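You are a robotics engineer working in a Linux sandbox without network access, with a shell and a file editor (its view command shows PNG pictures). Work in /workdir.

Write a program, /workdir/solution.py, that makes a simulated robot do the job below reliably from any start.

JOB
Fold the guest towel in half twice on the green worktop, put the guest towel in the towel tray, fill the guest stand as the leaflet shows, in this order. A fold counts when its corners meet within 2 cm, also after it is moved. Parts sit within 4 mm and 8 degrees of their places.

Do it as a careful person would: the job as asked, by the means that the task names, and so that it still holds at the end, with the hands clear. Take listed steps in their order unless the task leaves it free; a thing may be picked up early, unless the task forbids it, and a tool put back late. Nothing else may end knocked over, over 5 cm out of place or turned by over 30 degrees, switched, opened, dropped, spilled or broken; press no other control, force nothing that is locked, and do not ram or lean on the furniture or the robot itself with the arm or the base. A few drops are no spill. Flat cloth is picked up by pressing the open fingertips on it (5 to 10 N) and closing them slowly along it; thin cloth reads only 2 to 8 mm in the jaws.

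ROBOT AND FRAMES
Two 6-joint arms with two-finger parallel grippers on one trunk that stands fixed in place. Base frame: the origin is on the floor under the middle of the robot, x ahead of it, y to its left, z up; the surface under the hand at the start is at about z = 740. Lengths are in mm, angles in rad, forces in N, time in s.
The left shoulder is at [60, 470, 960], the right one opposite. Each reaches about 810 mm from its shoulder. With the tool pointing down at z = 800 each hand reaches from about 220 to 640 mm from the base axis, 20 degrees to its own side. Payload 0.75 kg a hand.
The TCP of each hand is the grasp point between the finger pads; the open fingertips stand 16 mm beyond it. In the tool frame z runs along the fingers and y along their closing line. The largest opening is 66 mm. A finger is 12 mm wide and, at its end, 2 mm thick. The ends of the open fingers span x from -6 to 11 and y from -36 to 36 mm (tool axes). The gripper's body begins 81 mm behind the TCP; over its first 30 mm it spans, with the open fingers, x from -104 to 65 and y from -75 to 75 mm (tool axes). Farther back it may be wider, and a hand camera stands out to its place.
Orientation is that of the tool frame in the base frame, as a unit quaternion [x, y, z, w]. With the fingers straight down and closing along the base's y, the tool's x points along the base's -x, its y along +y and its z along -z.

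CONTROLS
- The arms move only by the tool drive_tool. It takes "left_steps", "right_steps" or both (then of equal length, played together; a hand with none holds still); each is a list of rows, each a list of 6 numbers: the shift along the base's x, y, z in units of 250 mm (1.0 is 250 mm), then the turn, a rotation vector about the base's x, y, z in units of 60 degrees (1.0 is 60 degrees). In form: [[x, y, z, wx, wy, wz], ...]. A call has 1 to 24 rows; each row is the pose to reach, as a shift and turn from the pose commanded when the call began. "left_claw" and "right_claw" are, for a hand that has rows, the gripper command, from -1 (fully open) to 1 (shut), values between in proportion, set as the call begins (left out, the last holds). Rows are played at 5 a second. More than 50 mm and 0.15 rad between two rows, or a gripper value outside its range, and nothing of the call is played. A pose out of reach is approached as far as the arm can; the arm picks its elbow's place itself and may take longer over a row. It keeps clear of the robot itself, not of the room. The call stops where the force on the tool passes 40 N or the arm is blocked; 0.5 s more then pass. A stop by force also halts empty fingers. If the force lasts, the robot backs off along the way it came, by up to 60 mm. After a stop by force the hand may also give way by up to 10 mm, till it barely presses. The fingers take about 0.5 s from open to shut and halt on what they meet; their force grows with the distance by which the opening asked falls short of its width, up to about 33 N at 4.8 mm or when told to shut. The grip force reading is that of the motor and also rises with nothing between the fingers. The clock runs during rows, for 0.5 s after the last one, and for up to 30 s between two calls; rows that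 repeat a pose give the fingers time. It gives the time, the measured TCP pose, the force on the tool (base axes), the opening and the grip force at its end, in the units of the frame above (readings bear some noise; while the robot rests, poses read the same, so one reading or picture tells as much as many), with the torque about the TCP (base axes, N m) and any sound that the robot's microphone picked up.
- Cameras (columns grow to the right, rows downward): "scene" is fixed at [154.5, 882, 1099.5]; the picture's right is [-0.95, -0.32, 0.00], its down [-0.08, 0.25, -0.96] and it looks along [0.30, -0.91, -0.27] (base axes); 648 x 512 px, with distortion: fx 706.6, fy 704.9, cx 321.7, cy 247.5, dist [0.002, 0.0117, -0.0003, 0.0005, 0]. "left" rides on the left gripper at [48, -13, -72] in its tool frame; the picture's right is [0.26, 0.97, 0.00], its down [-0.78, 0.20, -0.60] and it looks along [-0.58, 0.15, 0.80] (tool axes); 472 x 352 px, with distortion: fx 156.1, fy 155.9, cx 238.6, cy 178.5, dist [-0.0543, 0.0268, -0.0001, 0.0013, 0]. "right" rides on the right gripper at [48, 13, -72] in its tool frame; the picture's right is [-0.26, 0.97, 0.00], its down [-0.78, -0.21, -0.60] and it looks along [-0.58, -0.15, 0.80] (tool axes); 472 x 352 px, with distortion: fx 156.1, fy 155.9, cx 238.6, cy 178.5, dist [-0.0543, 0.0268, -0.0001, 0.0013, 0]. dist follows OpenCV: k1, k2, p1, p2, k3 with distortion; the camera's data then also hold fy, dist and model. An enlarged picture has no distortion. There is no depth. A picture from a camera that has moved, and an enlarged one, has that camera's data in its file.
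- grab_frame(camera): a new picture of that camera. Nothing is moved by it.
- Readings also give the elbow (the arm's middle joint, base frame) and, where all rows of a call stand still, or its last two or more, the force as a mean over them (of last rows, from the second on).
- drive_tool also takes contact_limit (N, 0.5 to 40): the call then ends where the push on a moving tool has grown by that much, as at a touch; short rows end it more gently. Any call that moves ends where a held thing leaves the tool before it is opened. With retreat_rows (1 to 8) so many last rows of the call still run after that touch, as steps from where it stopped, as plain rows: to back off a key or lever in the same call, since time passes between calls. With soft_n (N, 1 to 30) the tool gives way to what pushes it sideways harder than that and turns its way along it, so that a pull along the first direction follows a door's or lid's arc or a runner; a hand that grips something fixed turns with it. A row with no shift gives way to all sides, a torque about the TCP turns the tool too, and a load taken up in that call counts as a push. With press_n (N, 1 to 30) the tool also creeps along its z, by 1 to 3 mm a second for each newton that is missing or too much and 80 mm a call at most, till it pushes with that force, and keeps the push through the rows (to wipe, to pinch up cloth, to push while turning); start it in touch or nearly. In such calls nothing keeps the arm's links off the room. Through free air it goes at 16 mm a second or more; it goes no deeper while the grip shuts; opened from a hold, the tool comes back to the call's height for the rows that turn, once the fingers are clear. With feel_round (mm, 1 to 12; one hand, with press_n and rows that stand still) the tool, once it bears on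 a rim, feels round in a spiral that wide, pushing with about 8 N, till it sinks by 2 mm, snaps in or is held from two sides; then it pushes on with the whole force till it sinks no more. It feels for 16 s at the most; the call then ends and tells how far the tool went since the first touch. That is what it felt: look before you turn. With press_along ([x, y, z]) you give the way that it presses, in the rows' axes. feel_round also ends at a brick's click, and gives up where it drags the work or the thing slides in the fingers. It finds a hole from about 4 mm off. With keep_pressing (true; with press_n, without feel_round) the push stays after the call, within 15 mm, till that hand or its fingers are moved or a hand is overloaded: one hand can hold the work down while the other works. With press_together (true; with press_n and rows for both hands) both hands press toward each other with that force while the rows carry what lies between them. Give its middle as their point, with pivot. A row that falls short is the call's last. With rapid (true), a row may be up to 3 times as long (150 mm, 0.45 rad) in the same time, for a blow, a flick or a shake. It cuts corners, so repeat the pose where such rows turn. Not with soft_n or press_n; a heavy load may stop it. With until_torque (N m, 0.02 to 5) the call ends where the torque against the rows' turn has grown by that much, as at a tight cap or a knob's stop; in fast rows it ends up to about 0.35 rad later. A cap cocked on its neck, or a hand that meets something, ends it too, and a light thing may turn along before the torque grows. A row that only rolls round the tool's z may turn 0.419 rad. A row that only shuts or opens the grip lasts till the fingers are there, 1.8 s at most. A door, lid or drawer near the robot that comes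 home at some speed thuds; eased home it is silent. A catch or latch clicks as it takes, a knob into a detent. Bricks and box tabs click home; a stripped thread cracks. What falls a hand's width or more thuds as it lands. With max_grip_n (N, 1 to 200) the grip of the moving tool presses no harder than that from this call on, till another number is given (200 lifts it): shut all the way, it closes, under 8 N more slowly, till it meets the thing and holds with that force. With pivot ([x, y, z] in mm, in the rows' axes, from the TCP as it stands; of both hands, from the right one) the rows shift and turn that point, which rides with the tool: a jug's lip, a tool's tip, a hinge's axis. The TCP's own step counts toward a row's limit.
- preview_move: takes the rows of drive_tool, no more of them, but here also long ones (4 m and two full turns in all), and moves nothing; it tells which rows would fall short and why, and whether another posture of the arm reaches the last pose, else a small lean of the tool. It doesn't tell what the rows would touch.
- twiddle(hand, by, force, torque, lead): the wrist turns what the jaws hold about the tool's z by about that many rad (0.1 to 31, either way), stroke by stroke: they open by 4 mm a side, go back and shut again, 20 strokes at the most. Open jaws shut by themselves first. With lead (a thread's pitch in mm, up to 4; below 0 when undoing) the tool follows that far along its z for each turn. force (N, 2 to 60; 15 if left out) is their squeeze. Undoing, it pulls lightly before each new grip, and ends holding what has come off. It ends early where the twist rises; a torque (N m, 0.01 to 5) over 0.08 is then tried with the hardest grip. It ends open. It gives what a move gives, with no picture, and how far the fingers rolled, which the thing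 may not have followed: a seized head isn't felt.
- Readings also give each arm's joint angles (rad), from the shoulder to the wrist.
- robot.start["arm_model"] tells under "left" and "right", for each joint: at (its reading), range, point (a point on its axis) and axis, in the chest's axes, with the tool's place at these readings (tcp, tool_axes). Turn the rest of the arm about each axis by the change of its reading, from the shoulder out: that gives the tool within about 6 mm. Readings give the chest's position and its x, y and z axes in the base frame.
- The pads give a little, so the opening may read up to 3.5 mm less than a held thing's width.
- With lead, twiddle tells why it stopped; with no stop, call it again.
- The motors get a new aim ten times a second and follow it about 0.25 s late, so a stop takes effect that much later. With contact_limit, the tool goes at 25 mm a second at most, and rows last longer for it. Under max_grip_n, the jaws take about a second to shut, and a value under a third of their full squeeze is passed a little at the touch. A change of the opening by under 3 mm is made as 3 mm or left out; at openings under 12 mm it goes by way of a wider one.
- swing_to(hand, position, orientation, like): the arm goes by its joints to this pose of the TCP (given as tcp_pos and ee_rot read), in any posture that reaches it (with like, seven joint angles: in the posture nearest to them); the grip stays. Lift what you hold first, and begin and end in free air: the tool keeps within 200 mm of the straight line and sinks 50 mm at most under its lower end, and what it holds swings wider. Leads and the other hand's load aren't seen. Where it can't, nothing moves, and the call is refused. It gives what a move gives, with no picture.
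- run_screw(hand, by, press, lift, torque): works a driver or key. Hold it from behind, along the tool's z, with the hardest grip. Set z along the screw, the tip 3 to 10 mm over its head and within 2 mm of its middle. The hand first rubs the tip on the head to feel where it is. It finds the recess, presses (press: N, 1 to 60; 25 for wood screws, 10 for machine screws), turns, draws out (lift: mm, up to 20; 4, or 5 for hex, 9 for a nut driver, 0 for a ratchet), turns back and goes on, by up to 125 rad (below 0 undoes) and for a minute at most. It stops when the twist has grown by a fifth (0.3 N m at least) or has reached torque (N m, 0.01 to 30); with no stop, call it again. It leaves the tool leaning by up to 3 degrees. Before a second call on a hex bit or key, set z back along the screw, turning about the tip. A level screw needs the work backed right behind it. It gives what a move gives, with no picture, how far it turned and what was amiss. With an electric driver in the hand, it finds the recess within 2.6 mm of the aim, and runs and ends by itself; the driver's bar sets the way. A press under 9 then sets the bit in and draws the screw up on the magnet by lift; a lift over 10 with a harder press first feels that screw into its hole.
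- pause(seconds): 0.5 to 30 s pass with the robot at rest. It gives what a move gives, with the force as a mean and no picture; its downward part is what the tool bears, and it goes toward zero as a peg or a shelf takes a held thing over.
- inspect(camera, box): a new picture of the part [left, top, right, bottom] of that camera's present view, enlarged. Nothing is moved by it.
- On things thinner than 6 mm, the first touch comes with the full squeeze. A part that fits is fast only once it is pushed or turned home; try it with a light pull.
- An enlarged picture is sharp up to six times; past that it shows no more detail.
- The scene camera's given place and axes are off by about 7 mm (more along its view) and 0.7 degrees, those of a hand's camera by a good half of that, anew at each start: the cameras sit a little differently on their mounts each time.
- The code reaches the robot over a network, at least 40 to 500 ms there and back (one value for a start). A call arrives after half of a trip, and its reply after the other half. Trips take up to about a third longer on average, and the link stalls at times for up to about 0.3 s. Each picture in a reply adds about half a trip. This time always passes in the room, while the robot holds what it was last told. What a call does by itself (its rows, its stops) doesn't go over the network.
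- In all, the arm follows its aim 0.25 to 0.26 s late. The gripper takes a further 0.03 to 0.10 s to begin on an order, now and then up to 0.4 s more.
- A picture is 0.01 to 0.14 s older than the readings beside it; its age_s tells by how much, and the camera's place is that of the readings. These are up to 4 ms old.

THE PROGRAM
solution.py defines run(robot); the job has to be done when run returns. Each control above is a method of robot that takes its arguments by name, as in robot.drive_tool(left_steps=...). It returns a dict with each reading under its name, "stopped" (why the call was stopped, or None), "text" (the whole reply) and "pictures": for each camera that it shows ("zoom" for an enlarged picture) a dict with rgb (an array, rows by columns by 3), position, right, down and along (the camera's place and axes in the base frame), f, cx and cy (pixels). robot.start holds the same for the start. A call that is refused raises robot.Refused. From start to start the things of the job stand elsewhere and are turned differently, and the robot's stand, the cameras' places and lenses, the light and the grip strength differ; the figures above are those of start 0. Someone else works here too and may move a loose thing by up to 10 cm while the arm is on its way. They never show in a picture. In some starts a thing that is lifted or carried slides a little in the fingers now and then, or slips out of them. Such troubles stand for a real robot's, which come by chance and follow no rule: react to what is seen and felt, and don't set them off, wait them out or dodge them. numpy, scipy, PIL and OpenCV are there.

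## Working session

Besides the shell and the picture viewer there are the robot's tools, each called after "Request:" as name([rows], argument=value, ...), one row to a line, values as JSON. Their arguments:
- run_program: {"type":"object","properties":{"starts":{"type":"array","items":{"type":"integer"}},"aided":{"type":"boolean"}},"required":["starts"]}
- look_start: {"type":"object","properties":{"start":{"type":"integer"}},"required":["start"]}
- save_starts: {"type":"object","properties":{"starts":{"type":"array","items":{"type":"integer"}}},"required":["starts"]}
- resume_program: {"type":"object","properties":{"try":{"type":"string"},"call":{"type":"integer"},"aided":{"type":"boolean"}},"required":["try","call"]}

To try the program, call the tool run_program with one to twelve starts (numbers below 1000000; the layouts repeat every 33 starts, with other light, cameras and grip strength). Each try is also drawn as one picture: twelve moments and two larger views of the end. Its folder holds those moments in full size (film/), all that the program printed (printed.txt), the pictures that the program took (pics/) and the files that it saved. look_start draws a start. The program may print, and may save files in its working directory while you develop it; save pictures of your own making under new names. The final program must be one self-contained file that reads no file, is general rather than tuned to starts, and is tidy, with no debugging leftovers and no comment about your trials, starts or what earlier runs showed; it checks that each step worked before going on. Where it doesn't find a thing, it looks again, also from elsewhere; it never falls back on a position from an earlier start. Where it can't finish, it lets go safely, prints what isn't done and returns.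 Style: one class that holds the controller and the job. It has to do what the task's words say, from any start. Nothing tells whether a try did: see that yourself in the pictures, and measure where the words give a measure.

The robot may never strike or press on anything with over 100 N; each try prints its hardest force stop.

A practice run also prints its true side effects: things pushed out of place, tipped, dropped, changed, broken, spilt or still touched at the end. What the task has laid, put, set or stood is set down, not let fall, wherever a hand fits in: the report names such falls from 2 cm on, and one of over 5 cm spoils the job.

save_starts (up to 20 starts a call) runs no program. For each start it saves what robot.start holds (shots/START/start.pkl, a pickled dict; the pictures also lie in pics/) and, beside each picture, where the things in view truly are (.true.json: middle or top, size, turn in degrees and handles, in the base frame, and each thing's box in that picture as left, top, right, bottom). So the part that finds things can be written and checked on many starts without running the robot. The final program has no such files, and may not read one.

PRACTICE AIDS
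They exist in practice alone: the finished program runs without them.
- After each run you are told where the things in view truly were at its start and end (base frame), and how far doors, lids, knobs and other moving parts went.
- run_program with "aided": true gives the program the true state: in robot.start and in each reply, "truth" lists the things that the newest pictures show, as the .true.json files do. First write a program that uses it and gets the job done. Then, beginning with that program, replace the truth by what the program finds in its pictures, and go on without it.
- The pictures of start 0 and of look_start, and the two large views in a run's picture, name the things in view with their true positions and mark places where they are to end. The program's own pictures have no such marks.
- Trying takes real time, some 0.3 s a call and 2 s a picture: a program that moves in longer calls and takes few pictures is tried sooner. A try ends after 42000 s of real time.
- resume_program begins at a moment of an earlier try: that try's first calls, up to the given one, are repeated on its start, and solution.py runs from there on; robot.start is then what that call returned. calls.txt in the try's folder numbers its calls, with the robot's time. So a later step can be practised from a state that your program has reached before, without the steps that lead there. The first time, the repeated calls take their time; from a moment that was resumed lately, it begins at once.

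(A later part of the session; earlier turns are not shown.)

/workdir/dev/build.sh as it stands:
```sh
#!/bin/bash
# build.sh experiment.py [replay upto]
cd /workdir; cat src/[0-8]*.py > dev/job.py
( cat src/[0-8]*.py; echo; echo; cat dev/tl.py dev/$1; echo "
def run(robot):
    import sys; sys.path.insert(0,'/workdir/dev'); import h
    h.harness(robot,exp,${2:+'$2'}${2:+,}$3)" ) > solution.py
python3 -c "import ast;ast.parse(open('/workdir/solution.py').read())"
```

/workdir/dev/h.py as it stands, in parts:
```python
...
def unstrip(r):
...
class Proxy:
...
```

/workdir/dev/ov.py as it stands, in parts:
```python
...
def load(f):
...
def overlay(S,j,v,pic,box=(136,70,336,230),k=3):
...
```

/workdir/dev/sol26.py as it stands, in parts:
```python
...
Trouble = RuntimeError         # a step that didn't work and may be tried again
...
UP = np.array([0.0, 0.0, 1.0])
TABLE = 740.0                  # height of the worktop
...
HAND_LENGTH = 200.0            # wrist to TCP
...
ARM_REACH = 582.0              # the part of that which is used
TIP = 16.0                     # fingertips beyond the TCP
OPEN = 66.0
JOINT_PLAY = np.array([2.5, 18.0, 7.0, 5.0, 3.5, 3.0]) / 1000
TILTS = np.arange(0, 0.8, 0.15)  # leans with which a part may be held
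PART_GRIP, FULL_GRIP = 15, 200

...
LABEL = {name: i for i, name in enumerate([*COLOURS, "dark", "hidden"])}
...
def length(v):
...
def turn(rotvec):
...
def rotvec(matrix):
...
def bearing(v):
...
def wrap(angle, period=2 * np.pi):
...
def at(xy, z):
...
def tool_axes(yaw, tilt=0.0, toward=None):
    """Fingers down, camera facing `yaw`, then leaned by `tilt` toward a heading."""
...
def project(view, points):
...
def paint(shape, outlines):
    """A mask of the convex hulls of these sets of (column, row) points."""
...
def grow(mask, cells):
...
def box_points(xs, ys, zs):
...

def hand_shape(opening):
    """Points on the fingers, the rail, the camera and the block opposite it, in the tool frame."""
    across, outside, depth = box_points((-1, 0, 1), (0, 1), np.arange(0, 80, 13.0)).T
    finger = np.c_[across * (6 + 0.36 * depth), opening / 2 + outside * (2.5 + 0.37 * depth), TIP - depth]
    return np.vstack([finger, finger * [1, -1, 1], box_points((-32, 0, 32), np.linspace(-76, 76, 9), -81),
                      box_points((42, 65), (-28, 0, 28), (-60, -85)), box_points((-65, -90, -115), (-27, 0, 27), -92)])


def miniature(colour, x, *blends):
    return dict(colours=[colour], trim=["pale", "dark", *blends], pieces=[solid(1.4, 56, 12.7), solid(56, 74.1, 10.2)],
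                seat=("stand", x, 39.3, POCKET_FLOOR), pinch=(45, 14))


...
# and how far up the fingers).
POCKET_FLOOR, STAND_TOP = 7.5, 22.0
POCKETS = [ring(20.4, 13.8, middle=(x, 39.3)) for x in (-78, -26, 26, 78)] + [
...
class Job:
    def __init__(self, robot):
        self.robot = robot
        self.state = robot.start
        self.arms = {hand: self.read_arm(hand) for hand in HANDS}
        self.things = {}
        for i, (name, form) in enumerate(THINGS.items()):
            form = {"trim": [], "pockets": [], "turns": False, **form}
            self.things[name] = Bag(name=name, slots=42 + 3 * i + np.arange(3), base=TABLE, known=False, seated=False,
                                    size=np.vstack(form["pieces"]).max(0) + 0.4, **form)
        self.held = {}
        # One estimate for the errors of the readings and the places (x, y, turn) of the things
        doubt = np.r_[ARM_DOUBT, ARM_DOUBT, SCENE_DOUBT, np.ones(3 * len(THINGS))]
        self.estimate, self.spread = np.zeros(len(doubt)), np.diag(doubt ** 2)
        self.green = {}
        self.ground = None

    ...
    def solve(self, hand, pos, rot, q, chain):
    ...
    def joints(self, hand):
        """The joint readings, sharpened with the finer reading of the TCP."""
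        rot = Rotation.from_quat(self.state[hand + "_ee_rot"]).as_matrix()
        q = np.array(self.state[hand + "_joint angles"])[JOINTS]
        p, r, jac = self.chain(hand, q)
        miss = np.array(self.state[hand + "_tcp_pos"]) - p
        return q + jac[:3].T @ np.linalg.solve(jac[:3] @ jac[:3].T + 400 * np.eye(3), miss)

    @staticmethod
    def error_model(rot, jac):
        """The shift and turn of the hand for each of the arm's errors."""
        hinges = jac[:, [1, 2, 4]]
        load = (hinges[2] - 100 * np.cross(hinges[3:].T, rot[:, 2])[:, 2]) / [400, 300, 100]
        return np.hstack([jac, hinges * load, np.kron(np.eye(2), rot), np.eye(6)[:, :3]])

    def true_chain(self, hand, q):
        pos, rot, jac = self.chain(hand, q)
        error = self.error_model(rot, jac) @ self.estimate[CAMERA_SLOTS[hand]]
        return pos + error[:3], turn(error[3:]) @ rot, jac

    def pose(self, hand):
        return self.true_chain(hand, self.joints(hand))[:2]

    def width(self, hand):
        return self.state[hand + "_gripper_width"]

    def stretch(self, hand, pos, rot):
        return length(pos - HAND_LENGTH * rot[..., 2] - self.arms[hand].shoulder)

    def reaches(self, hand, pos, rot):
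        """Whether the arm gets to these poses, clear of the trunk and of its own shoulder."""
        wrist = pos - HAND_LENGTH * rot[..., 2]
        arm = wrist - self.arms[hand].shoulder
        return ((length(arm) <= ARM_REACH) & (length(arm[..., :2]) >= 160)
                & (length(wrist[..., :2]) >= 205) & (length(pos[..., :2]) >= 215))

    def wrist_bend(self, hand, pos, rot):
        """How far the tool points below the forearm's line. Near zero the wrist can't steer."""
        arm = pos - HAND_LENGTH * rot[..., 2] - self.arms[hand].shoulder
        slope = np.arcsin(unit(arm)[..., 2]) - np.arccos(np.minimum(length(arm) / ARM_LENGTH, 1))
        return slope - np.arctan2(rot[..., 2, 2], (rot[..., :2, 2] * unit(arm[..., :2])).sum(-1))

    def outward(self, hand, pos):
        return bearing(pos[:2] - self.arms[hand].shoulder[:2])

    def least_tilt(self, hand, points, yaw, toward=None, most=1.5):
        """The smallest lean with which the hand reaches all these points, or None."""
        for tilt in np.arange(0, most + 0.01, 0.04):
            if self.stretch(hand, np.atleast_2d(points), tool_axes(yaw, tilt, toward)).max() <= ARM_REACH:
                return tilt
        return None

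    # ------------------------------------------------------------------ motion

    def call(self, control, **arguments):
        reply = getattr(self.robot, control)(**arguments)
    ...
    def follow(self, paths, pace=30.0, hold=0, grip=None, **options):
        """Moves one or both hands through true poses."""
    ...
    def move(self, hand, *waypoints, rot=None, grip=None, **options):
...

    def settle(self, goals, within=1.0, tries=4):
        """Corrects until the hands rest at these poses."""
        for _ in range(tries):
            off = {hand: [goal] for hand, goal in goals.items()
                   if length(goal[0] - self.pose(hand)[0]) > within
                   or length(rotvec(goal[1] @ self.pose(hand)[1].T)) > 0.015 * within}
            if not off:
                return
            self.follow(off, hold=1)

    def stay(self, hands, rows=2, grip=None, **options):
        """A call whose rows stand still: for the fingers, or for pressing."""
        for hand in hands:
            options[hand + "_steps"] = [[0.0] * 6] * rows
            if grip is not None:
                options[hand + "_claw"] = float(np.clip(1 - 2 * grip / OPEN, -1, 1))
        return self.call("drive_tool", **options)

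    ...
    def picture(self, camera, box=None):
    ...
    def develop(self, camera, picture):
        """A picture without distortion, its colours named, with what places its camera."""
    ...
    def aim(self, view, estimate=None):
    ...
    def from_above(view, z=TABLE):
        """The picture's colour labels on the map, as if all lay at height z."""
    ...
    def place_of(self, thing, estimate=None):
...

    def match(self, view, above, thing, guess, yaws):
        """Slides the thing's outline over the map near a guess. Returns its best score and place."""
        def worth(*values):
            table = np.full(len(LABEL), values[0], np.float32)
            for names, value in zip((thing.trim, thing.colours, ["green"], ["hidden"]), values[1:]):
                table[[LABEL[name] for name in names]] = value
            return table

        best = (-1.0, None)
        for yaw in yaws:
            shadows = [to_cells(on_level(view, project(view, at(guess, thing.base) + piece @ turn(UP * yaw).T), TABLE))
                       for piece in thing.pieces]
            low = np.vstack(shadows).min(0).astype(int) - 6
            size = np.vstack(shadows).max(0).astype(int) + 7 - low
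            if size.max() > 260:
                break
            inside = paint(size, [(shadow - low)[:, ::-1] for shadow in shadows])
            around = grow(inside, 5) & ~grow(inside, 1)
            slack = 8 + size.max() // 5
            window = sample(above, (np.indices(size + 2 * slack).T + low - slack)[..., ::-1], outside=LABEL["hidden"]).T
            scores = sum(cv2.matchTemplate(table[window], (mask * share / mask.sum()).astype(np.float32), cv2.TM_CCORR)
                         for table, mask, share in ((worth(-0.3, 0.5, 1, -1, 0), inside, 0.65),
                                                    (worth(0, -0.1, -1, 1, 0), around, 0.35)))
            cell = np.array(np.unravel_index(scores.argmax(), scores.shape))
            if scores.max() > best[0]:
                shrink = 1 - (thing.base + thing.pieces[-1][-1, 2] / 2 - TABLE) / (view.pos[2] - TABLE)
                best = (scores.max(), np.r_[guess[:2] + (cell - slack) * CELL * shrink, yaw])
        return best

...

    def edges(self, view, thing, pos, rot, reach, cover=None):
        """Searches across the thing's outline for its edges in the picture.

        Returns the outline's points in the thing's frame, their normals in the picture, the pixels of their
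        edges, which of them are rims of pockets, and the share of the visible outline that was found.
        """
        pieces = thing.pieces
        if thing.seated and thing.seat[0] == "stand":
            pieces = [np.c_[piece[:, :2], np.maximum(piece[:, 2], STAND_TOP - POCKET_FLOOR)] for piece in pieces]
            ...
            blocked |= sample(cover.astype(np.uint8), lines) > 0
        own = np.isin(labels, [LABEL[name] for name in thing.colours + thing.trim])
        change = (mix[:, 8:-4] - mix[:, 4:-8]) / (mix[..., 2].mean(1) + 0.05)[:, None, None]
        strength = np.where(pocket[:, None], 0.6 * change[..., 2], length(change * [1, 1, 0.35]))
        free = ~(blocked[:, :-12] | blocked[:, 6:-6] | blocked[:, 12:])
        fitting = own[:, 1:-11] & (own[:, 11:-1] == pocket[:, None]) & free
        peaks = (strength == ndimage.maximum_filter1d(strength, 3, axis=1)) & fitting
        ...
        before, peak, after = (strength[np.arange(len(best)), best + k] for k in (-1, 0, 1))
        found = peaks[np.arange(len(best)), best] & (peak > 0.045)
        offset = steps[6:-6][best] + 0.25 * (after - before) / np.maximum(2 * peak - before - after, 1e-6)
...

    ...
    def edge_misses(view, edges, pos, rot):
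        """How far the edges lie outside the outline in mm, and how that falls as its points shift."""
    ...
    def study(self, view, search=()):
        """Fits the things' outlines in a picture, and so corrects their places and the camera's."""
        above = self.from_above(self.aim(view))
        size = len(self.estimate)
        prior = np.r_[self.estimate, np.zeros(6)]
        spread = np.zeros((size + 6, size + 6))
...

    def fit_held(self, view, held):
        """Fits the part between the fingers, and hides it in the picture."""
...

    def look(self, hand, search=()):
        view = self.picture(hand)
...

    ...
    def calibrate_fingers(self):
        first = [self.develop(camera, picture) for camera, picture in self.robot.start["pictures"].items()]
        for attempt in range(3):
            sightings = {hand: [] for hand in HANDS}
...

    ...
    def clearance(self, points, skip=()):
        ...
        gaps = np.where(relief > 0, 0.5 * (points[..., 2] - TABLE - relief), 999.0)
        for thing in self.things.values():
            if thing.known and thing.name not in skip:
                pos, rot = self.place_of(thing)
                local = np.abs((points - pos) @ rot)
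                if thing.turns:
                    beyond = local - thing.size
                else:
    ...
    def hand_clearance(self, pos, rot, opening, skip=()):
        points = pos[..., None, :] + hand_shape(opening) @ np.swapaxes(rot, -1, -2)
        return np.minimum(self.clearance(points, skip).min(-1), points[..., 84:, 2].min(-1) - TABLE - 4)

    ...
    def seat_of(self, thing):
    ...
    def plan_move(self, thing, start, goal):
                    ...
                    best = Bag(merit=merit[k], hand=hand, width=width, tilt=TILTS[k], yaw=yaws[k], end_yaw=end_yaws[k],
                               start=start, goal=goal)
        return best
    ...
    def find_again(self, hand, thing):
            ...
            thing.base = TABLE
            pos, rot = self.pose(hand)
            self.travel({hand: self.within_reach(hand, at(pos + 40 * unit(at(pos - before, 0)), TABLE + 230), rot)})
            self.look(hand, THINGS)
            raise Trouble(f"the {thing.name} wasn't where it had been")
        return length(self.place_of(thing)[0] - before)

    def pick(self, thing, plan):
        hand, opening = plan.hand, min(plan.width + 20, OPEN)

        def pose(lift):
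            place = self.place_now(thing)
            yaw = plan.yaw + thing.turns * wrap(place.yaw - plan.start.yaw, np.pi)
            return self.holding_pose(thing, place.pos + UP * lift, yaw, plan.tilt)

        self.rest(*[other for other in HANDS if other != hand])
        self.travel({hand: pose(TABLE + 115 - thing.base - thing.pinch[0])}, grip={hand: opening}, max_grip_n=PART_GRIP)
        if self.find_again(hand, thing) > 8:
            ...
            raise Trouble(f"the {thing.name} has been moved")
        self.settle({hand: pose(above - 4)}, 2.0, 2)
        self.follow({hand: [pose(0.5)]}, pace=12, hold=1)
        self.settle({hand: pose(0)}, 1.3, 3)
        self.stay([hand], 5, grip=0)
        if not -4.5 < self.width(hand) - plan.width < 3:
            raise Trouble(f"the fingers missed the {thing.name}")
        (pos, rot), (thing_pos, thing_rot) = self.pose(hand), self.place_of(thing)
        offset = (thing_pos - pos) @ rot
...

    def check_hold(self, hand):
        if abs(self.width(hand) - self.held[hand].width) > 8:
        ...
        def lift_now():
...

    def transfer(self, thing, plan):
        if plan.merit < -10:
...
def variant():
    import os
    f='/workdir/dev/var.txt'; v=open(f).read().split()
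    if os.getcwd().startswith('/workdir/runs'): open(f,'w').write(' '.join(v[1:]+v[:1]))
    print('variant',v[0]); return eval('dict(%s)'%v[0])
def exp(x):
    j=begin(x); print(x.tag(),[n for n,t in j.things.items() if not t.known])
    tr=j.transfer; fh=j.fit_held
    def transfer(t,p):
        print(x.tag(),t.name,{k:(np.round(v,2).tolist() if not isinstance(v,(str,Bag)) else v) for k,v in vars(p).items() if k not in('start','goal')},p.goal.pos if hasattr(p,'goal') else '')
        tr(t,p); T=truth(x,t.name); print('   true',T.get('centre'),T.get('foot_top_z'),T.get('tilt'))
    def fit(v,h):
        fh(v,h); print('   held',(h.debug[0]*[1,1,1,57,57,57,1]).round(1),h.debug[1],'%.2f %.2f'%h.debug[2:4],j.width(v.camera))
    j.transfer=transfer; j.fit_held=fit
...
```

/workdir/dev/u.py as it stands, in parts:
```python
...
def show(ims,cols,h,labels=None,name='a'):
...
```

```bash
cd /workdir && python3 - <<'E'
def sub(p,*pairs):
    s=open(p).read()
    for a,b in pairs:
        assert a in s,(p,a[:60]); s=s.replace(a,b)
    open(p,'w').write(s)
def cut(p,a,b,new):
    s=open(p).read(); i=s.index(a); k=s.index(b,i) if b else len(s); open(p,'w').write(s[:i]+new+s[k:])
open('dev/ed.py','w').write('''import os
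os.chdir('/workdir/src')
def sub(p,*pairs):
    s=open(p).read()
    for a,b in pairs:
        assert a in s,(p,a[:60]); s=s.replace(a,b)
    open(p,'w').write(s)
def cut(p,a,b,new):
    s=open(p).read(); i=s.index(a); k=s.index(b,i) if b else len(s); open(p,'w').write(s[:i]+new+s[k:])
''')
sub('src/00_head.py',
('np.array([2.5, 18.0, 7.0, 5.0, 3.5, 3.0]) / 1000','np.array([2.0, 19.0, 6.0, 2.2, 1.5, 1.5]) / 1000'),
('PART_GRIP, FULL_GRIP = 15, 200','PART_GRIP, FULL_GRIP = 22, 200\nBEAM_FRONT, BEAM_TOP = 178.0, 872.0  # the robot\'s low crossbeam, with a margin'),
('trim=["pale", "dark", *blends], pieces','trim=["pale", "dark"], blends=list(blends),\n                pieces'),
('seat=("stand", x, 39.3, POCKET_FLOOR), pinch=(45, 14))','seat=("stand", x, 39.3, POCKET_FLOOR), pinch=(45, 14))'),
('60.5)','62.0)'),('30.5)','32.0)'),('POCKET_FLOOR, STAND_TOP = 7.5, 22.0','POCKET_FLOOR, STAND_TOP = 8.0, 22.0'))
cut('src/10_motion.py','    def reaches(','    def wrist_bend(','''    def reaches(self, hand, pos, rot):
        """Whether the arm gets to these poses, clear of its own shoulder and of the crossbeam."""
        arm = pos - HAND_LENGTH * rot[..., 2] - self.arms[hand].shoulder
        points = pos[..., None, :] + hand_shape(OPEN)[FINGER_POINTS:] @ np.swapaxes(rot, -1, -2)
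        return ((length(arm) <= ARM_REACH) & (length(arm[..., :2]) >= 160) & (pos[..., 0] > BEAM_FRONT + 25)
                & ((points[..., 0] > BEAM_FRONT) | (points[..., 2] > BEAM_TOP)).all(-1))

''')
cut('src/10_motion.py','    def settle(','    def stay(','''    def nudged(self, hand, pos, rot, beyond):
        """A pose close to a nearby one that spares the big joints small moves, in which they would stick and jump.

        The wrist makes up for them, so that the point `beyond` mm under the TCP still gets to its place.
        """
        q = self.joints(hand)
        here, here_rot, jac = self.true_chain(hand, q)
        spin, lever, scale = rotvec(rot @ here_rot.T), -beyond * UP, np.array([1, 1, 0.3, 35, 35, 35])
        miss = np.r_[pos - here + np.cross(spin, lever), spin] * scale
        jac = np.vstack([jac[:3] + np.cross(jac[3:].T, lever).T, jac[3:]]) * scale[:, None]
        step = np.linalg.lstsq(jac, miss, 1e-3)[0]
        going_on = step[1] * self.arms[hand].lag[1] > 0
        free = np.abs(step) >= [0.006, 0.0015 if going_on else 0.005, 0.012, 0, 0, 0]
        step[:] = 0
        step[free] = np.linalg.lstsq(jac[:, free], miss, 1e-3)[0]
        return self.true_chain(hand, q + step)[:2]

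    def settle(self, goals, within=1.0, tries=3, beyond=TIP, **options):
        """Corrects until the point `beyond` mm under each TCP rests where these poses would have it."""
        for _ in range(tries):
            off = {}
            for hand, (pos, rot) in goals.items():
                here, here_rot = self.pose(hand)
                spin = rotvec(rot @ here_rot.T)
                if length((pos - here - np.cross(spin, beyond * UP)) * [1, 1, 0.4]) > within or length(spin) > 0.05:
                    off[hand] = [self.nudged(hand, pos, rot, beyond) if length(spin) < 0.1 else (pos, rot)]
            if not off:
                return
            self.follow(off, **{"pace": 5, "hold": 1, **options})

''')
sub('src/10_motion.py',('form = {"trim": [], "pockets"','form = {"trim": [], "blends": [], "pockets"'))
sub('src/00_head.py',('def hand_shape(opening):','FINGER_POINTS = 84\n\n\ndef hand_shape(opening):'))
sub('src/30_survey.py',('points[..., 84:, 2]','points[..., FINGER_POINTS:, 2]'))
sub('src/20_vision.py',
('zip((thing.trim, thing.colours,','zip((thing.trim + thing.blends, thing.colours,'),
('''        own = np.isin(labels, [LABEL[name] for name in thing.colours + thing.trim])
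''','''        own = np.isin(labels, [LABEL[name] for name in thing.colours + thing.trim])
        alike = own | np.isin(labels, [LABEL[name] for name in thing.blends])
'''),
('fitting = own[:, 1:-11] & (own[:, 11:-1] == pocket[:, None]) & free','fitting = alike[:, 1:-11] & (own[:, 11:-1] == pocket[:, None]) & free'),
('''        above = self.from_above(self.aim(view))
        size = len(self.estimate)
''','''        for thing in self.things.values():
            if thing.seated:
                self.assume(thing, self.seat_of(thing), 1.5)
        above = self.from_above(self.aim(view))
        size = len(self.estimate)
'''),
('''    def match(self''','''    def assume(self, thing, place, doubt):
        self.estimate[thing.slots] = *place.pos[:2], place.yaw
        self.spread[thing.slots], self.spread[:, thing.slots] = 0, 0
        self.spread[thing.slots, thing.slots] = np.square([doubt, doubt, doubt / 40])
        thing.base, thing.known = place.pos[2], True

    def match(self'''))
cut('src/20_vision.py','    def fit_held(','    def look(','''    @staticmethod
    def held_pose(held, slip):
        """The part's pose in the tool frame, once it has slipped forward, sideways and up, and turned on the pads."""
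        rot = turn([0, held.tilt + slip[3], 0]) @ np.diag([-1.0, 1.0, -1.0]) @ turn(UP * held.yaw)
        pinch = held.pinch + turn([0, held.tilt, 0]) @ (slip[:3] * [-1, 1, -1])
        return pinch - held.thing.pinch[0] * rot[:, 2], rot

    def fit_held(self, view, held):
        """Finds how the part sits between the fingers, and hides it in the picture."""
        inner = Bag(**{**vars(view), "pos": (view.told_pos - view.pivot) @ view.tool, "rot": view.told_rot @ view.tool})
        fingers = hand_shape(self.width(view.camera))[:FINGER_POINTS].reshape(2, -1, 3)
        cover = paint(view.labels.shape, [project(inner, finger[finger[:, 2] > -40]) for finger in fingers])
        if held.thing.colours == ["dark"]:
            inner.labels = np.where(view.labels == LABEL["hidden"], LABEL["dark"], view.labels).astype(np.uint8)
        doubt, axes = np.array([0.8, 0.5, 3, 0.04, 0.25]), turn([0, held.tilt, 0]) * [-1, 1, -1]
        fits = []
        for slide, swing in box_points((0, -7, 7), (0, -0.2, 0.2), 0)[:, :2]:
            slip = held.slip + [0, 0, slide, swing, 0]
            for reach in (7, 4, 2):
                edges = self.edges(inner, held.thing, *self.held_pose(held, slip), reach, cover)
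                for scale in (reach, reach / 2):
                    pos, rot = self.held_pose(held, slip)
                    points, misses, slopes, noise = self.edge_misses(inner, edges, pos, rot)
                    swings = np.cross(points - pos - held.thing.pinch[0] * rot[:, 2], slopes)[:, 1]
                    rows, misses = np.c_[slopes @ axes, swings, np.ones(len(misses))], misses - slip[4]
                    close = 1 / (1 + (misses / noise / scale) ** 2) ** 2
                    weighted = rows.T * close / noise ** 2 * min(1, 20 / max(len(misses), 1))
                    firmness = 1 / (doubt ** 2 + 0.25 * slip ** 2)
                    slip = slip + np.linalg.solve(weighted @ rows + np.diag(firmness), weighted @ misses - slip * firmness)
            jump = length((slip - held.slip)[:4] * [1, 1, 1, 40])
            fits.append((edges.share * close.sum() / max(len(close), 12) - 0.008 * jump, slip, edges))
        score, slip, edges = max(fits, key=lambda fit: fit[0])
        held.debug = (slip, len(edges.points), edges.share, score, edges.pixels, inner, cover)
        if score > 0.25:
            held.slip = slip
            held.pos, held.rot = self.held_pose(held, slip)
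        outline = [project(inner, held.pos + piece @ held.rot.T) for piece in held.thing.pieces]
        view.labels[grow(paint(view.labels.shape, outline), 2)] = LABEL["hidden"]

''')
cut('src/50_parts.py','        (pos, rot), (thing_pos, thing_rot) =','    def check_hold(','''        pos, rot = self.pose(hand)
        held = Bag(thing=thing, tilt=np.arctan2(-rot[2, 0], -rot[2, 2]), yaw=np.pi / 2 * (1 - plan.side), slip=np.zeros(5),
                   pinch=(self.place_of(thing)[0] + UP * thing.pinch[0] - pos) @ rot * [1, 0, 1], width=self.width(hand))
        held.pos, held.rot = self.held_pose(held, held.slip)
        self.held[hand] = held
        thing.known = thing.seated = False

    def carrying_pose(self, hand, place, yaw, lift):
        """The tool's pose that holds the part upright over a place, however it sits in the fingers."""
        held = self.held[hand]
        if held.thing.turns:
            yaw += wrap(place.yaw - held.yaw - yaw, np.pi)
        rot = tool_axes(yaw, held.tilt + held.slip[3])
        return place.pos + UP * lift - rot @ held.pos, rot

''')
sub('src/50_parts.py',('start=start, goal=goal)','side=side, start=start, goal=goal)'),
('''        self.settle({hand: pose(above - 4)}, 2.0, 2)
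        self.follow({hand: [pose(0.5)]}, pace=12, hold=1)
        self.settle({hand: pose(0)}, 1.3, 3)
''','''        self.settle({hand: pose(above - 4)}, 2.5, 2)
        self.follow({hand: [pose(4)]}, pace=12, hold=1)
        self.settle({hand: pose(0)}, 1.0, 3)
'''))
cut('src/50_parts.py','        for attempt in range(3):','    def transfer(','''        beyond = thing.pinch[0]
        for attempt in range(4):
            self.follow({hand: [pose(rim + 14)]}, pace=20, hold=2)
            self.check_hold(hand)
            self.look(hand)
            self.settle({hand: pose(rim + 6)}, 1.5, 2, beyond)
            if seating:
                self.look(hand)
                self.settle({hand: pose(rim + 3)}, 0.6, 4, beyond)
                print("   hover", (lambda p, r: (p + r @ self.held[hand].pos - self.seat_of(thing).pos).round(1))(*self.pose(hand)))
            self.follow({hand: [self.nudged(hand, *pose(max(rim - 7, 1)), beyond)]}, pace=3, hold=1)
            print("   sunk", (lambda p, r: (p + r @ self.held[hand].pos - pose(0)[0] - pose(0)[1] @ self.held[hand].pos).round(1))(*self.pose(hand)))
            if seating:
                self.look(hand)
            if not seating or lift_now() < rim - 2.5:
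                self.stay([hand], 5 if seating else 3, press_n=5 if seating else 2, press_along=[0, 0, -1])
                print("   pressed", lift_now().round(1))
            if not seating or lift_now() < 0.5 * rim:
                break
        else:
            self.follow({hand: [pose(over)]})
            raise Trouble(f"the {thing.name} doesn't go into its place")
        self.release(hand, plan.goal)

    def release(self, hand, place):
        held = self.held.pop(hand)
        thing, (pos, rot) = held.thing, self.pose(hand)
        self.assume(thing, Bag(pos=at(pos + rot @ held.pos, place.pos[2]), yaw=bearing(rot @ held.rot[:, 0])), 2.0)
        thing.seated = place.on is not None
        self.stay([hand], 3, grip=min(held.width + 12, OPEN))
        self.move(hand, pos + UP * 10, at(pos, TABLE + 125), rot=rot, pace=20, hold=2)
        view = self.look(hand)
        print("   put", thing.name in view.seen, (self.place_of(thing)[0] - place.pos).round(1))

''')
sub('dev/p1.py',("(h.debug[0]*[1,1,1,57,57,57,1])","(h.debug[0]*[1,1,1,57,1])"))
E
cd dev; ./build.sh p1.py; cat > q.py <<'E'
# refit held pictures of run 26 with the new fit
import ov,h,io,contextlib,numpy as np,u,sys
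N=ov.load('/workdir/solution.py'); ims=[];lab=[]
for run,upto,sel in(('26_14',122,(50,55,63,67,88,96)),('26_18',287,(201,207,158,180,250,278))):
    S=ov.load('sol26.py'); x=h.Proxy(None,run,upto); fh=S.Job.fit_held; j2=N.Job(x)
    def fit(j,view,held):
        if not hasattr(held,'new'):
            t=j2.things[held.thing.name]; pin=held.pos+held.rot[:,2]*t.pinch[0]
            held.new=N.Bag(thing=t,tilt=np.arctan2(-held.rot[0,2],-held.rot[2,2]),yaw=np.pi/2,slip=np.zeros(5),pinch=pin*[1,0,1]); held.new.pos,held.new.rot=j2.held_pose(held.new,held.new.slip)
        import copy; v=copy.deepcopy(view); j2.state=j.state; j2.fit_held(v,held.new); d=held.new.debug; n=len(x.log)
        print(n,held.thing.name[:8],(d[0]*[1,1,1,57,1]).round(1),d[1],'%.2f %.2f'%d[2:4],file=sys.stderr)
        if min(abs(n-s) for s in sel)<3 and not any(abs(n-l)<3 for l in lab):
            j2.held={view.camera:held.new}; v.fitted={}; ims.append(ov.overlay(N,j2,v,list(x.last['pictures'].values())[0],(136,80,336,270),2)); lab.append(n)
        fh(j,view,held)
    S.Job.fit_held=fit
    with contextlib.redirect_stdout(io.StringIO()):
        try: S.exp(x)
        except h.EndOfLog: pass
u.show(ims,5,380,[str(l) for l in lab])
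E
python3 q.py 2>&1 | paste - - | cut -c1-150
```

```text
29 blue min [ 0.  -0.5 -1.2 -1.3  0. ] 33 0.66 0.34	31 blue min [-0.2 -0.5 -0.3  0.6  0. ] 32 0.60 0.37
33 blue min [-0.1 -0.3 -0.   0.  -0. ] 25 0.48 0.28	50 yellow m [-0.3 -0.3 -0.3 -0.4  0.2] 50 0.89 0.62
52 yellow m [-0.3 -0.3  0.1  0.5  0.1] 53 0.95 0.62	55 yellow m [-0.3 -0.6  0.6  1.   0.1] 49 0.92 0.55
63 yellow m [ 0.4 -1.4  7.2 -8.8 -0. ] 27 0.66 0.31	67 yellow m [ 0.4 -1.3  6.9 -8.  -0.1] 29 0.71 0.41
85 red mini [-0.  -0.3  0.4 -0.8  0.1] 44 0.79 0.61	87 red mini [-0.1 -0.1 -0.1 -0.3  0. ] 31 0.56 0.44
91 red mini [-0.1 -0.3 -0.1 -0.9  0.2] 33 0.58 0.43	99 red mini [ 0.1 -0.2  2.3 -0.1  0.1] 30 0.48 0.38
103 red mini [ 0.1 -0.3  2.4 -0.6  0.1] 26 0.43 0.35	111 red mini [ 0.1 -0.3  4.1 -0.4  0.1] 31 0.52 0.29
115 red mini [ 0.  -0.4  3.8 -0.6  0.1] 40 0.68 0.49	38 blue min [ 0.2 -0.8 -1.5 -1.4 -0.1] 24 0.53 0.26
40 blue min [ 0.1 -0.9  0.1 -0.4  0. ] 27 0.60 0.41	42 blue min [ 0.2 -0.7  0.3 -0.6 -0. ] 26 0.58 0.38
59 yellow m [ 0.1 -0.3 -1.2 -1.4 -0. ] 48 0.75 0.54	61 yellow m [-0.  -0.1 -0.2 -0.3  0. ] 43 0.62 0.45
64 yellow m [-0.  -0.1 -0.3 -0.1  0. ] 41 0.63 0.44	80 red mini [-0.1 -0.3 -0.  -1.2  0.1] 36 0.60 0.45
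82 red mini [-0.1 -0.4  0.8  0.4  0.1] 43 0.73 0.58	84 red mini [-0.2 -0.4  1.   0.5  0.1] 42 0.72 0.51
105 purple m [-0.2 -0.5  0.6  0.3  0. ] 39 0.56 0.45	107 purple m [-0.2 -0.5  0.9  0.9 -0. ] 43 0.63 0.44
111 purple m [-0.1 -0.4 -0.4 -0.2 -0. ] 39 0.56 0.33	130 soap [ 0.1 -0.4  2.2  2.5  0. ] 65 0.96 0.60
132 soap [ 0.  -0.3  2.   2.8  0. ] 67 0.97 0.62	151 soap [ 0.3 -0.3 -0.5  1.  -0. ] 62 1.00 0.58
153 soap [ 0.7 -0.6  0.9  5.9 -0. ] 61 0.94 0.54	157 soap [ 0.3 -0.2  0.4  3.5  0. ] 64 1.00 0.59
175 tumbler [ 0.1 -0.1 -0.6 -1.4  0.1] 47 0.98 0.73	177 tumbler [-0.1  0.1 -0.4 -1.8  0.1] 45 0.94 0.70
179 tumbler [-0.1 -0.  -0.5 -1.5  0.1] 47 0.96 0.74	201 cotton p [-0.6 -0.9  2.6  1.8  0.2] 37 0.60 0.51
203 cotton p [ 0.5 -0.8  0.6  2.  -0. ] 55 0.89 0.42	207 cotton p [-0.4 -0.4  2.7  1.4  0.2] 33 0.55 0.49
225 tumbler  [ 0.1 -0.5  0.4 -0.4 -0. ] 73 1.01 0.79	227 tumbler  [ 0.  -0.4 -0.  -0.7 -0. ] 72 1.00 0.76
243 tumbler  [ 0.5 -0.3 -0.6 -0.5 -0.1] 75 1.03 0.82	245 tumbler  [ 0.8 -0.4 -0.5 -0.5 -0.1] 75 1.01 0.70
249 tumbler  [ 0.6 -0.4 -0.4 -0.1 -0.1] 74 1.03 0.79	271 pot lid [-0.4 -0.5  0.3  0.8  0.1] 45 0.64 0.50
273 pot lid [-0.3 -0.3 -0.1  0.1  0.1] 37 0.53 0.37	277 pot lid [ 0.1 -0.6 -0.1 -0.5 -0.1] 28 0.40 0.31
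```

View /workdir/view/a.png

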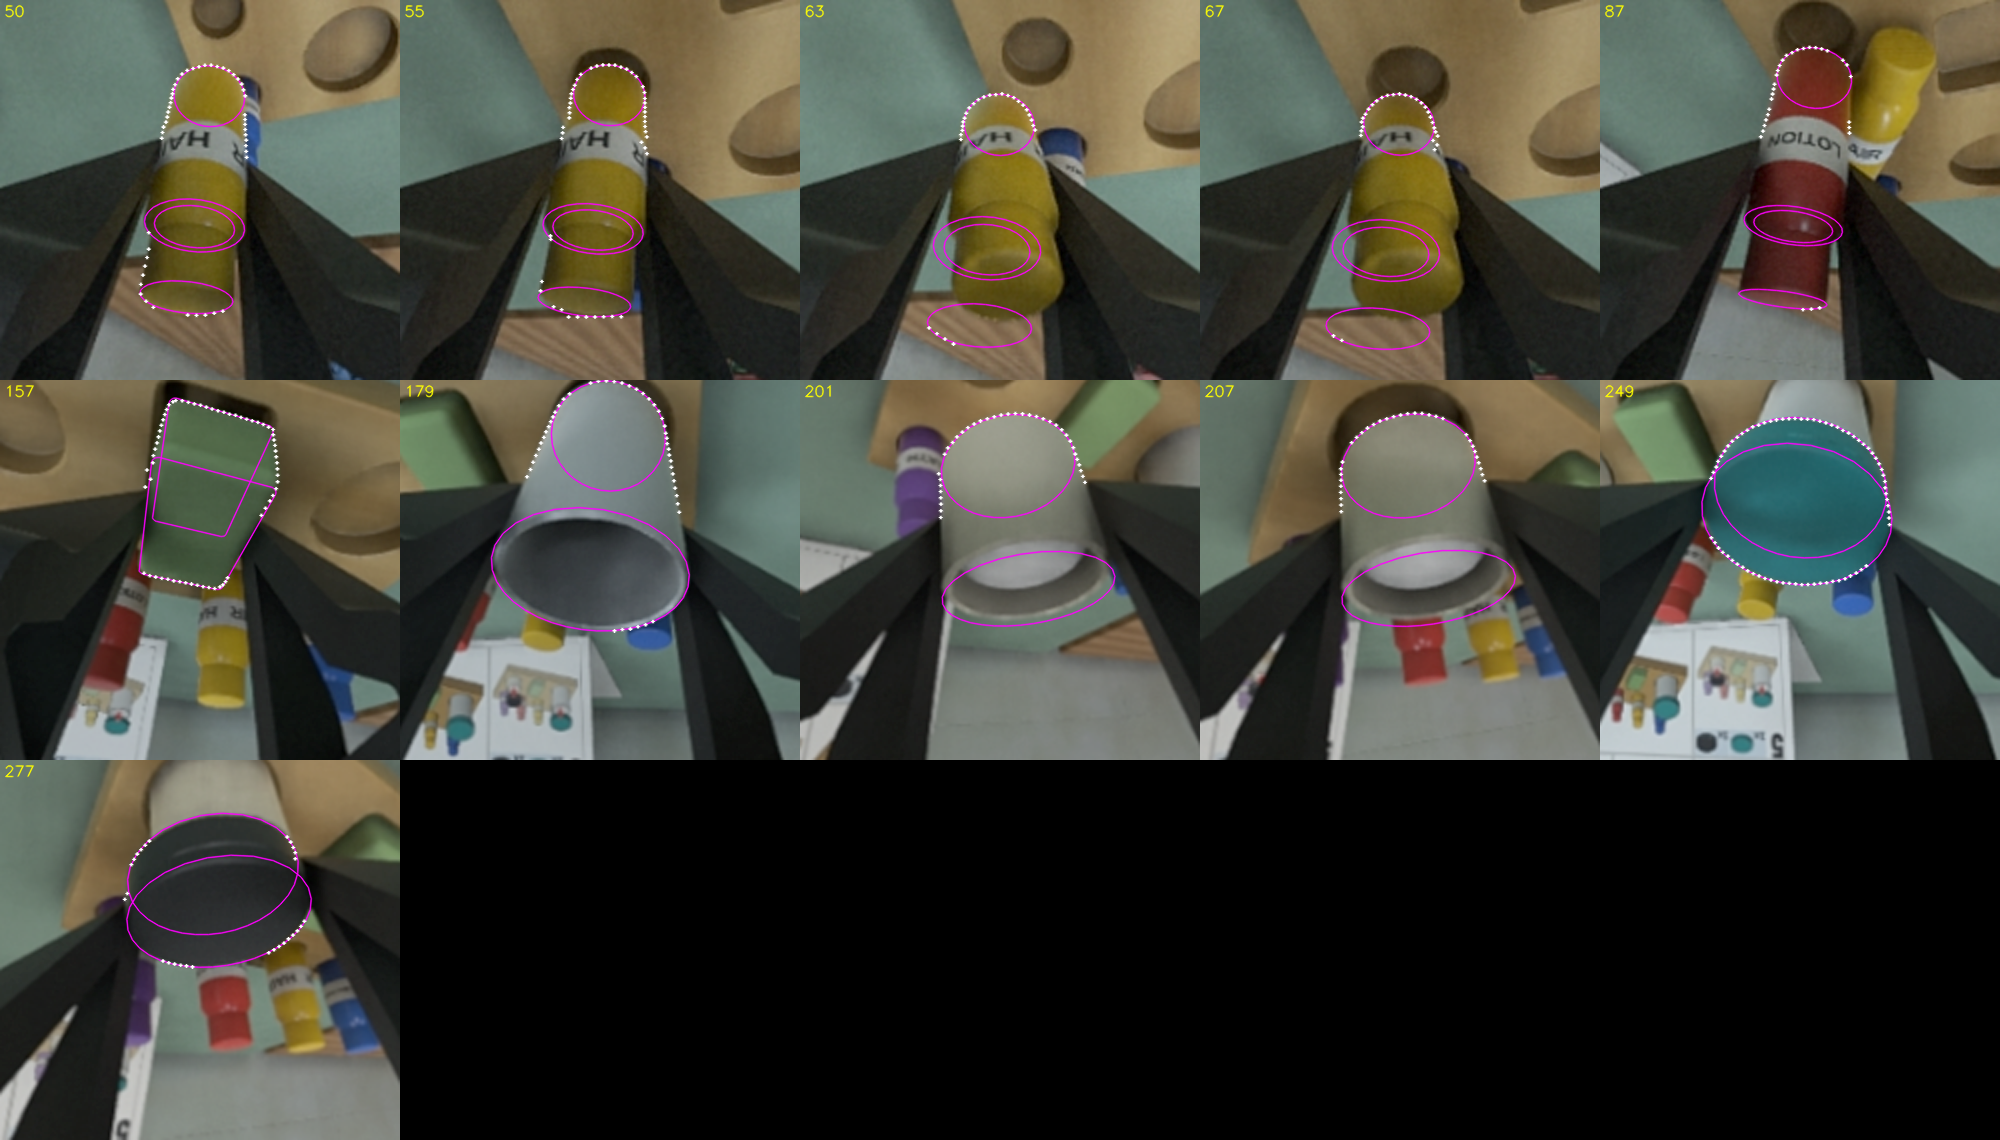

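```bash
cd /workdir/dev && python3 - <<'E'
from ed import *
sub('20_vision.py',
('def edges(self, view, thing, pos, rot, reach, cover=None):','def edges(self, view, thing, pos, rot, reach, cover, lenience=0.0):'),
('''        fitting = alike[:, 1:-11] & (own[:, 11:-1] == pocket[:, None]) & free
        peaks = (strength == ndimage.maximum_filter1d(strength, 3, axis=1)) & fitting
        peaks[:, [0, -1]] = False
        best = (strength * peaks * (1 - 0.5 * (steps[6:-6] / reach) ** 2)).argmax(1).clip(1, len(steps) - 14)
''','''        peaks = (strength == ndimage.maximum_filter1d(strength, 3, axis=1)) & alike[:, 1:-11] & free
        peaks[:, [0, -1]] = False
        worth = strength * peaks * np.where(own[:, 11:-1] == pocket[:, None], 1, lenience)
        best = (worth * (1 - 0.5 * (steps[6:-6] / reach) ** 2)).argmax(1).clip(1, len(steps) - 14)
'''),
('found = peaks[np.arange(len(best)), best] & (peak > 0.045)','found = worth[np.arange(len(best)), best] > 0.045'),
('*self.held_pose(held, slip), reach, cover)','*self.held_pose(held, slip), reach, cover, 0.6)'),
('box_points((0, -7, 7), (0, -0.2, 0.2), 0)','box_points((0, -7, 7), (0, -0.2, 0.2, -0.45, 0.45), 0)'),
('edges.share * close.sum() / max(len(close), 12) - 0.008 * jump','edges.share * np.sqrt(close).sum() / max(len(close), 12) - 0.005 * jump'),
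('np.array([0.8, 0.5, 3, 0.04, 0.25])','np.array([0.8, 0.7, 2, 0.03, 0.25])'))
E
./build.sh p1.py; cat > q.py <<'E'
import ov,h,io,contextlib,numpy as np,u,sys,collections,copy,pickle
N=ov.load('/workdir/solution.py'); keep=[]
for run,upto in(('26_14',70),('26_18',287),('26_5',251)):
    S=ov.load('sol26.py'); x=h.Proxy(None,run,upto); fh=S.Job.fit_held
    def fit(j,view,held):
        if not hasattr(held,'new'):
            t=held.thing; pin=held.pos+held.rot[:,2]*t.pinch[0]
            held.new=dict(name=t.name,tilt=np.arctan2(-held.rot[0,2],-held.rot[2,2]),pinch=pin*[1,0,1]); first=True
        else: first=False
        keep.append((run,len(x.log),first,held.new,x.log[-1][2],x.log[-1][4],view.camera,j.arms[view.camera].mount.copy(),dict(j.green)))
        fh(j,view,held)
    S.Job.fit_held=fit
    with contextlib.redirect_stdout(io.StringIO()):
        try: S.exp(x)
        except h.EndOfLog: pass
pickle.dump(keep,open('held.pkl','wb'))
E
python3 q.py; cat > hf.py <<'E'
import ov,h,pickle,numpy as np,collections,sys
N=ov.load('/workdir/solution.py'); j=N.Job(h.Proxy(None,'26_14')); R=collections.defaultdict(list); P=collections.defaultdict(list)
for run,n,first,d,rep,state,cam,mount,green in pickle.load(open('held.pkl','rb')):
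    j.state=state; j.arms[cam].mount=mount; j.green=green; v=j.develop(cam,h.unstrip(rep)['pictures'][cam]); lab=v.labels.copy()
    hd=N.Bag(thing=j.things[d['name']],tilt=d['tilt'],pinch=d['pinch'],yaw=np.pi/2,slip=np.zeros(5)); hd.pos,hd.rot=p0,r0=j.held_pose(hd,hd.slip)
    j.fit_held(v,hd); inner=hd.debug[5]; k=d['name'].split()[-1]
    if np.abs(hd.slip[3])>.12: print(run,n,k,hd.slip,hd.debug[3])
    if first: P[k].append(np.r_[hd.slip*[1,1,1,57,1],hd.debug[3]*10])
    if k!='lid': inner.labels=lab
    e=j.edges(inner,hd.thing,p0,r0,4,hd.debug[6],.6); m=j.edge_misses(inner,e,p0,r0)[1]; z=e.points[:,2]; H=hd.thing.size[2]
    if first: R[k].append([np.median(m[s]) if s.any() else np.nan for s in(z<1.5,(z>3)&(z<H-3),z>H-1.5)])
for k in R: print(k,'bottom/side/top',np.nanmean(R[k],0),np.nanstd(R[k],0),len(R[k]),'slip',np.mean(P[k],0),np.std(P[k],0))
E
python3 hf.py 2>&1 | grep -v Warn
```

```text
26_14 63 miniature [ 0.17  1.32  3.69 -0.48 -0.05] 0.44582688708682183
26_14 67 miniature [ 0.07 -0.93  0.75 -0.25  0.17] 0.4913670198956795
miniature bottom/side/top [0.01 0.08 0.36] [0.39 0.27 0.35] 10 slip [-0.16 -0.32  0.38 -0.45  0.05  7.1 ] [0.18 0.17 0.36 1.48 0.09 0.92]
soap bottom/side/top [-0.54  0.26  0.36] [0.43 0.19 0.62] 3 slip [ 0.13 -0.46  1.09  1.96  0.1   7.22] [0.15 0.12 1.14 0.9  0.14 0.26]
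tumbler bottom/side/top [-0.9  -0.01 -0.36] [0.06 0.09 0.06] 2 slip [ 0.07 -0.12 -0.7  -1.38  0.1   7.65] [0.06 0.07 0.13 0.09 0.03 0.55]
pot bottom/side/top [-0.35  0.94  0.91] [0.17 0.52 0.77] 2 slip [-0.04 -0.36  1.17  0.43  0.14  6.24] [0.19 0.46 1.1  0.29 0.13 0.03]
cover bottom/side/top [-0.31 -0.36  0.15] [0.1  0.16 0.28] 2 slip [ 0.3  -0.4  -0.09 -0.37 -0.06  8.86] [0.15 0.07 0.42 0.09 0.04 0.  ]
lid bottom/side/top [-0.36  1.13 -0.04] [0.25 0.28 0.21] 2 slip [ 0.16 -0.28  0.14  0.37 -0.05  7.28] [0.44 0.27 0.12 0.55 0.1  0.47]
```

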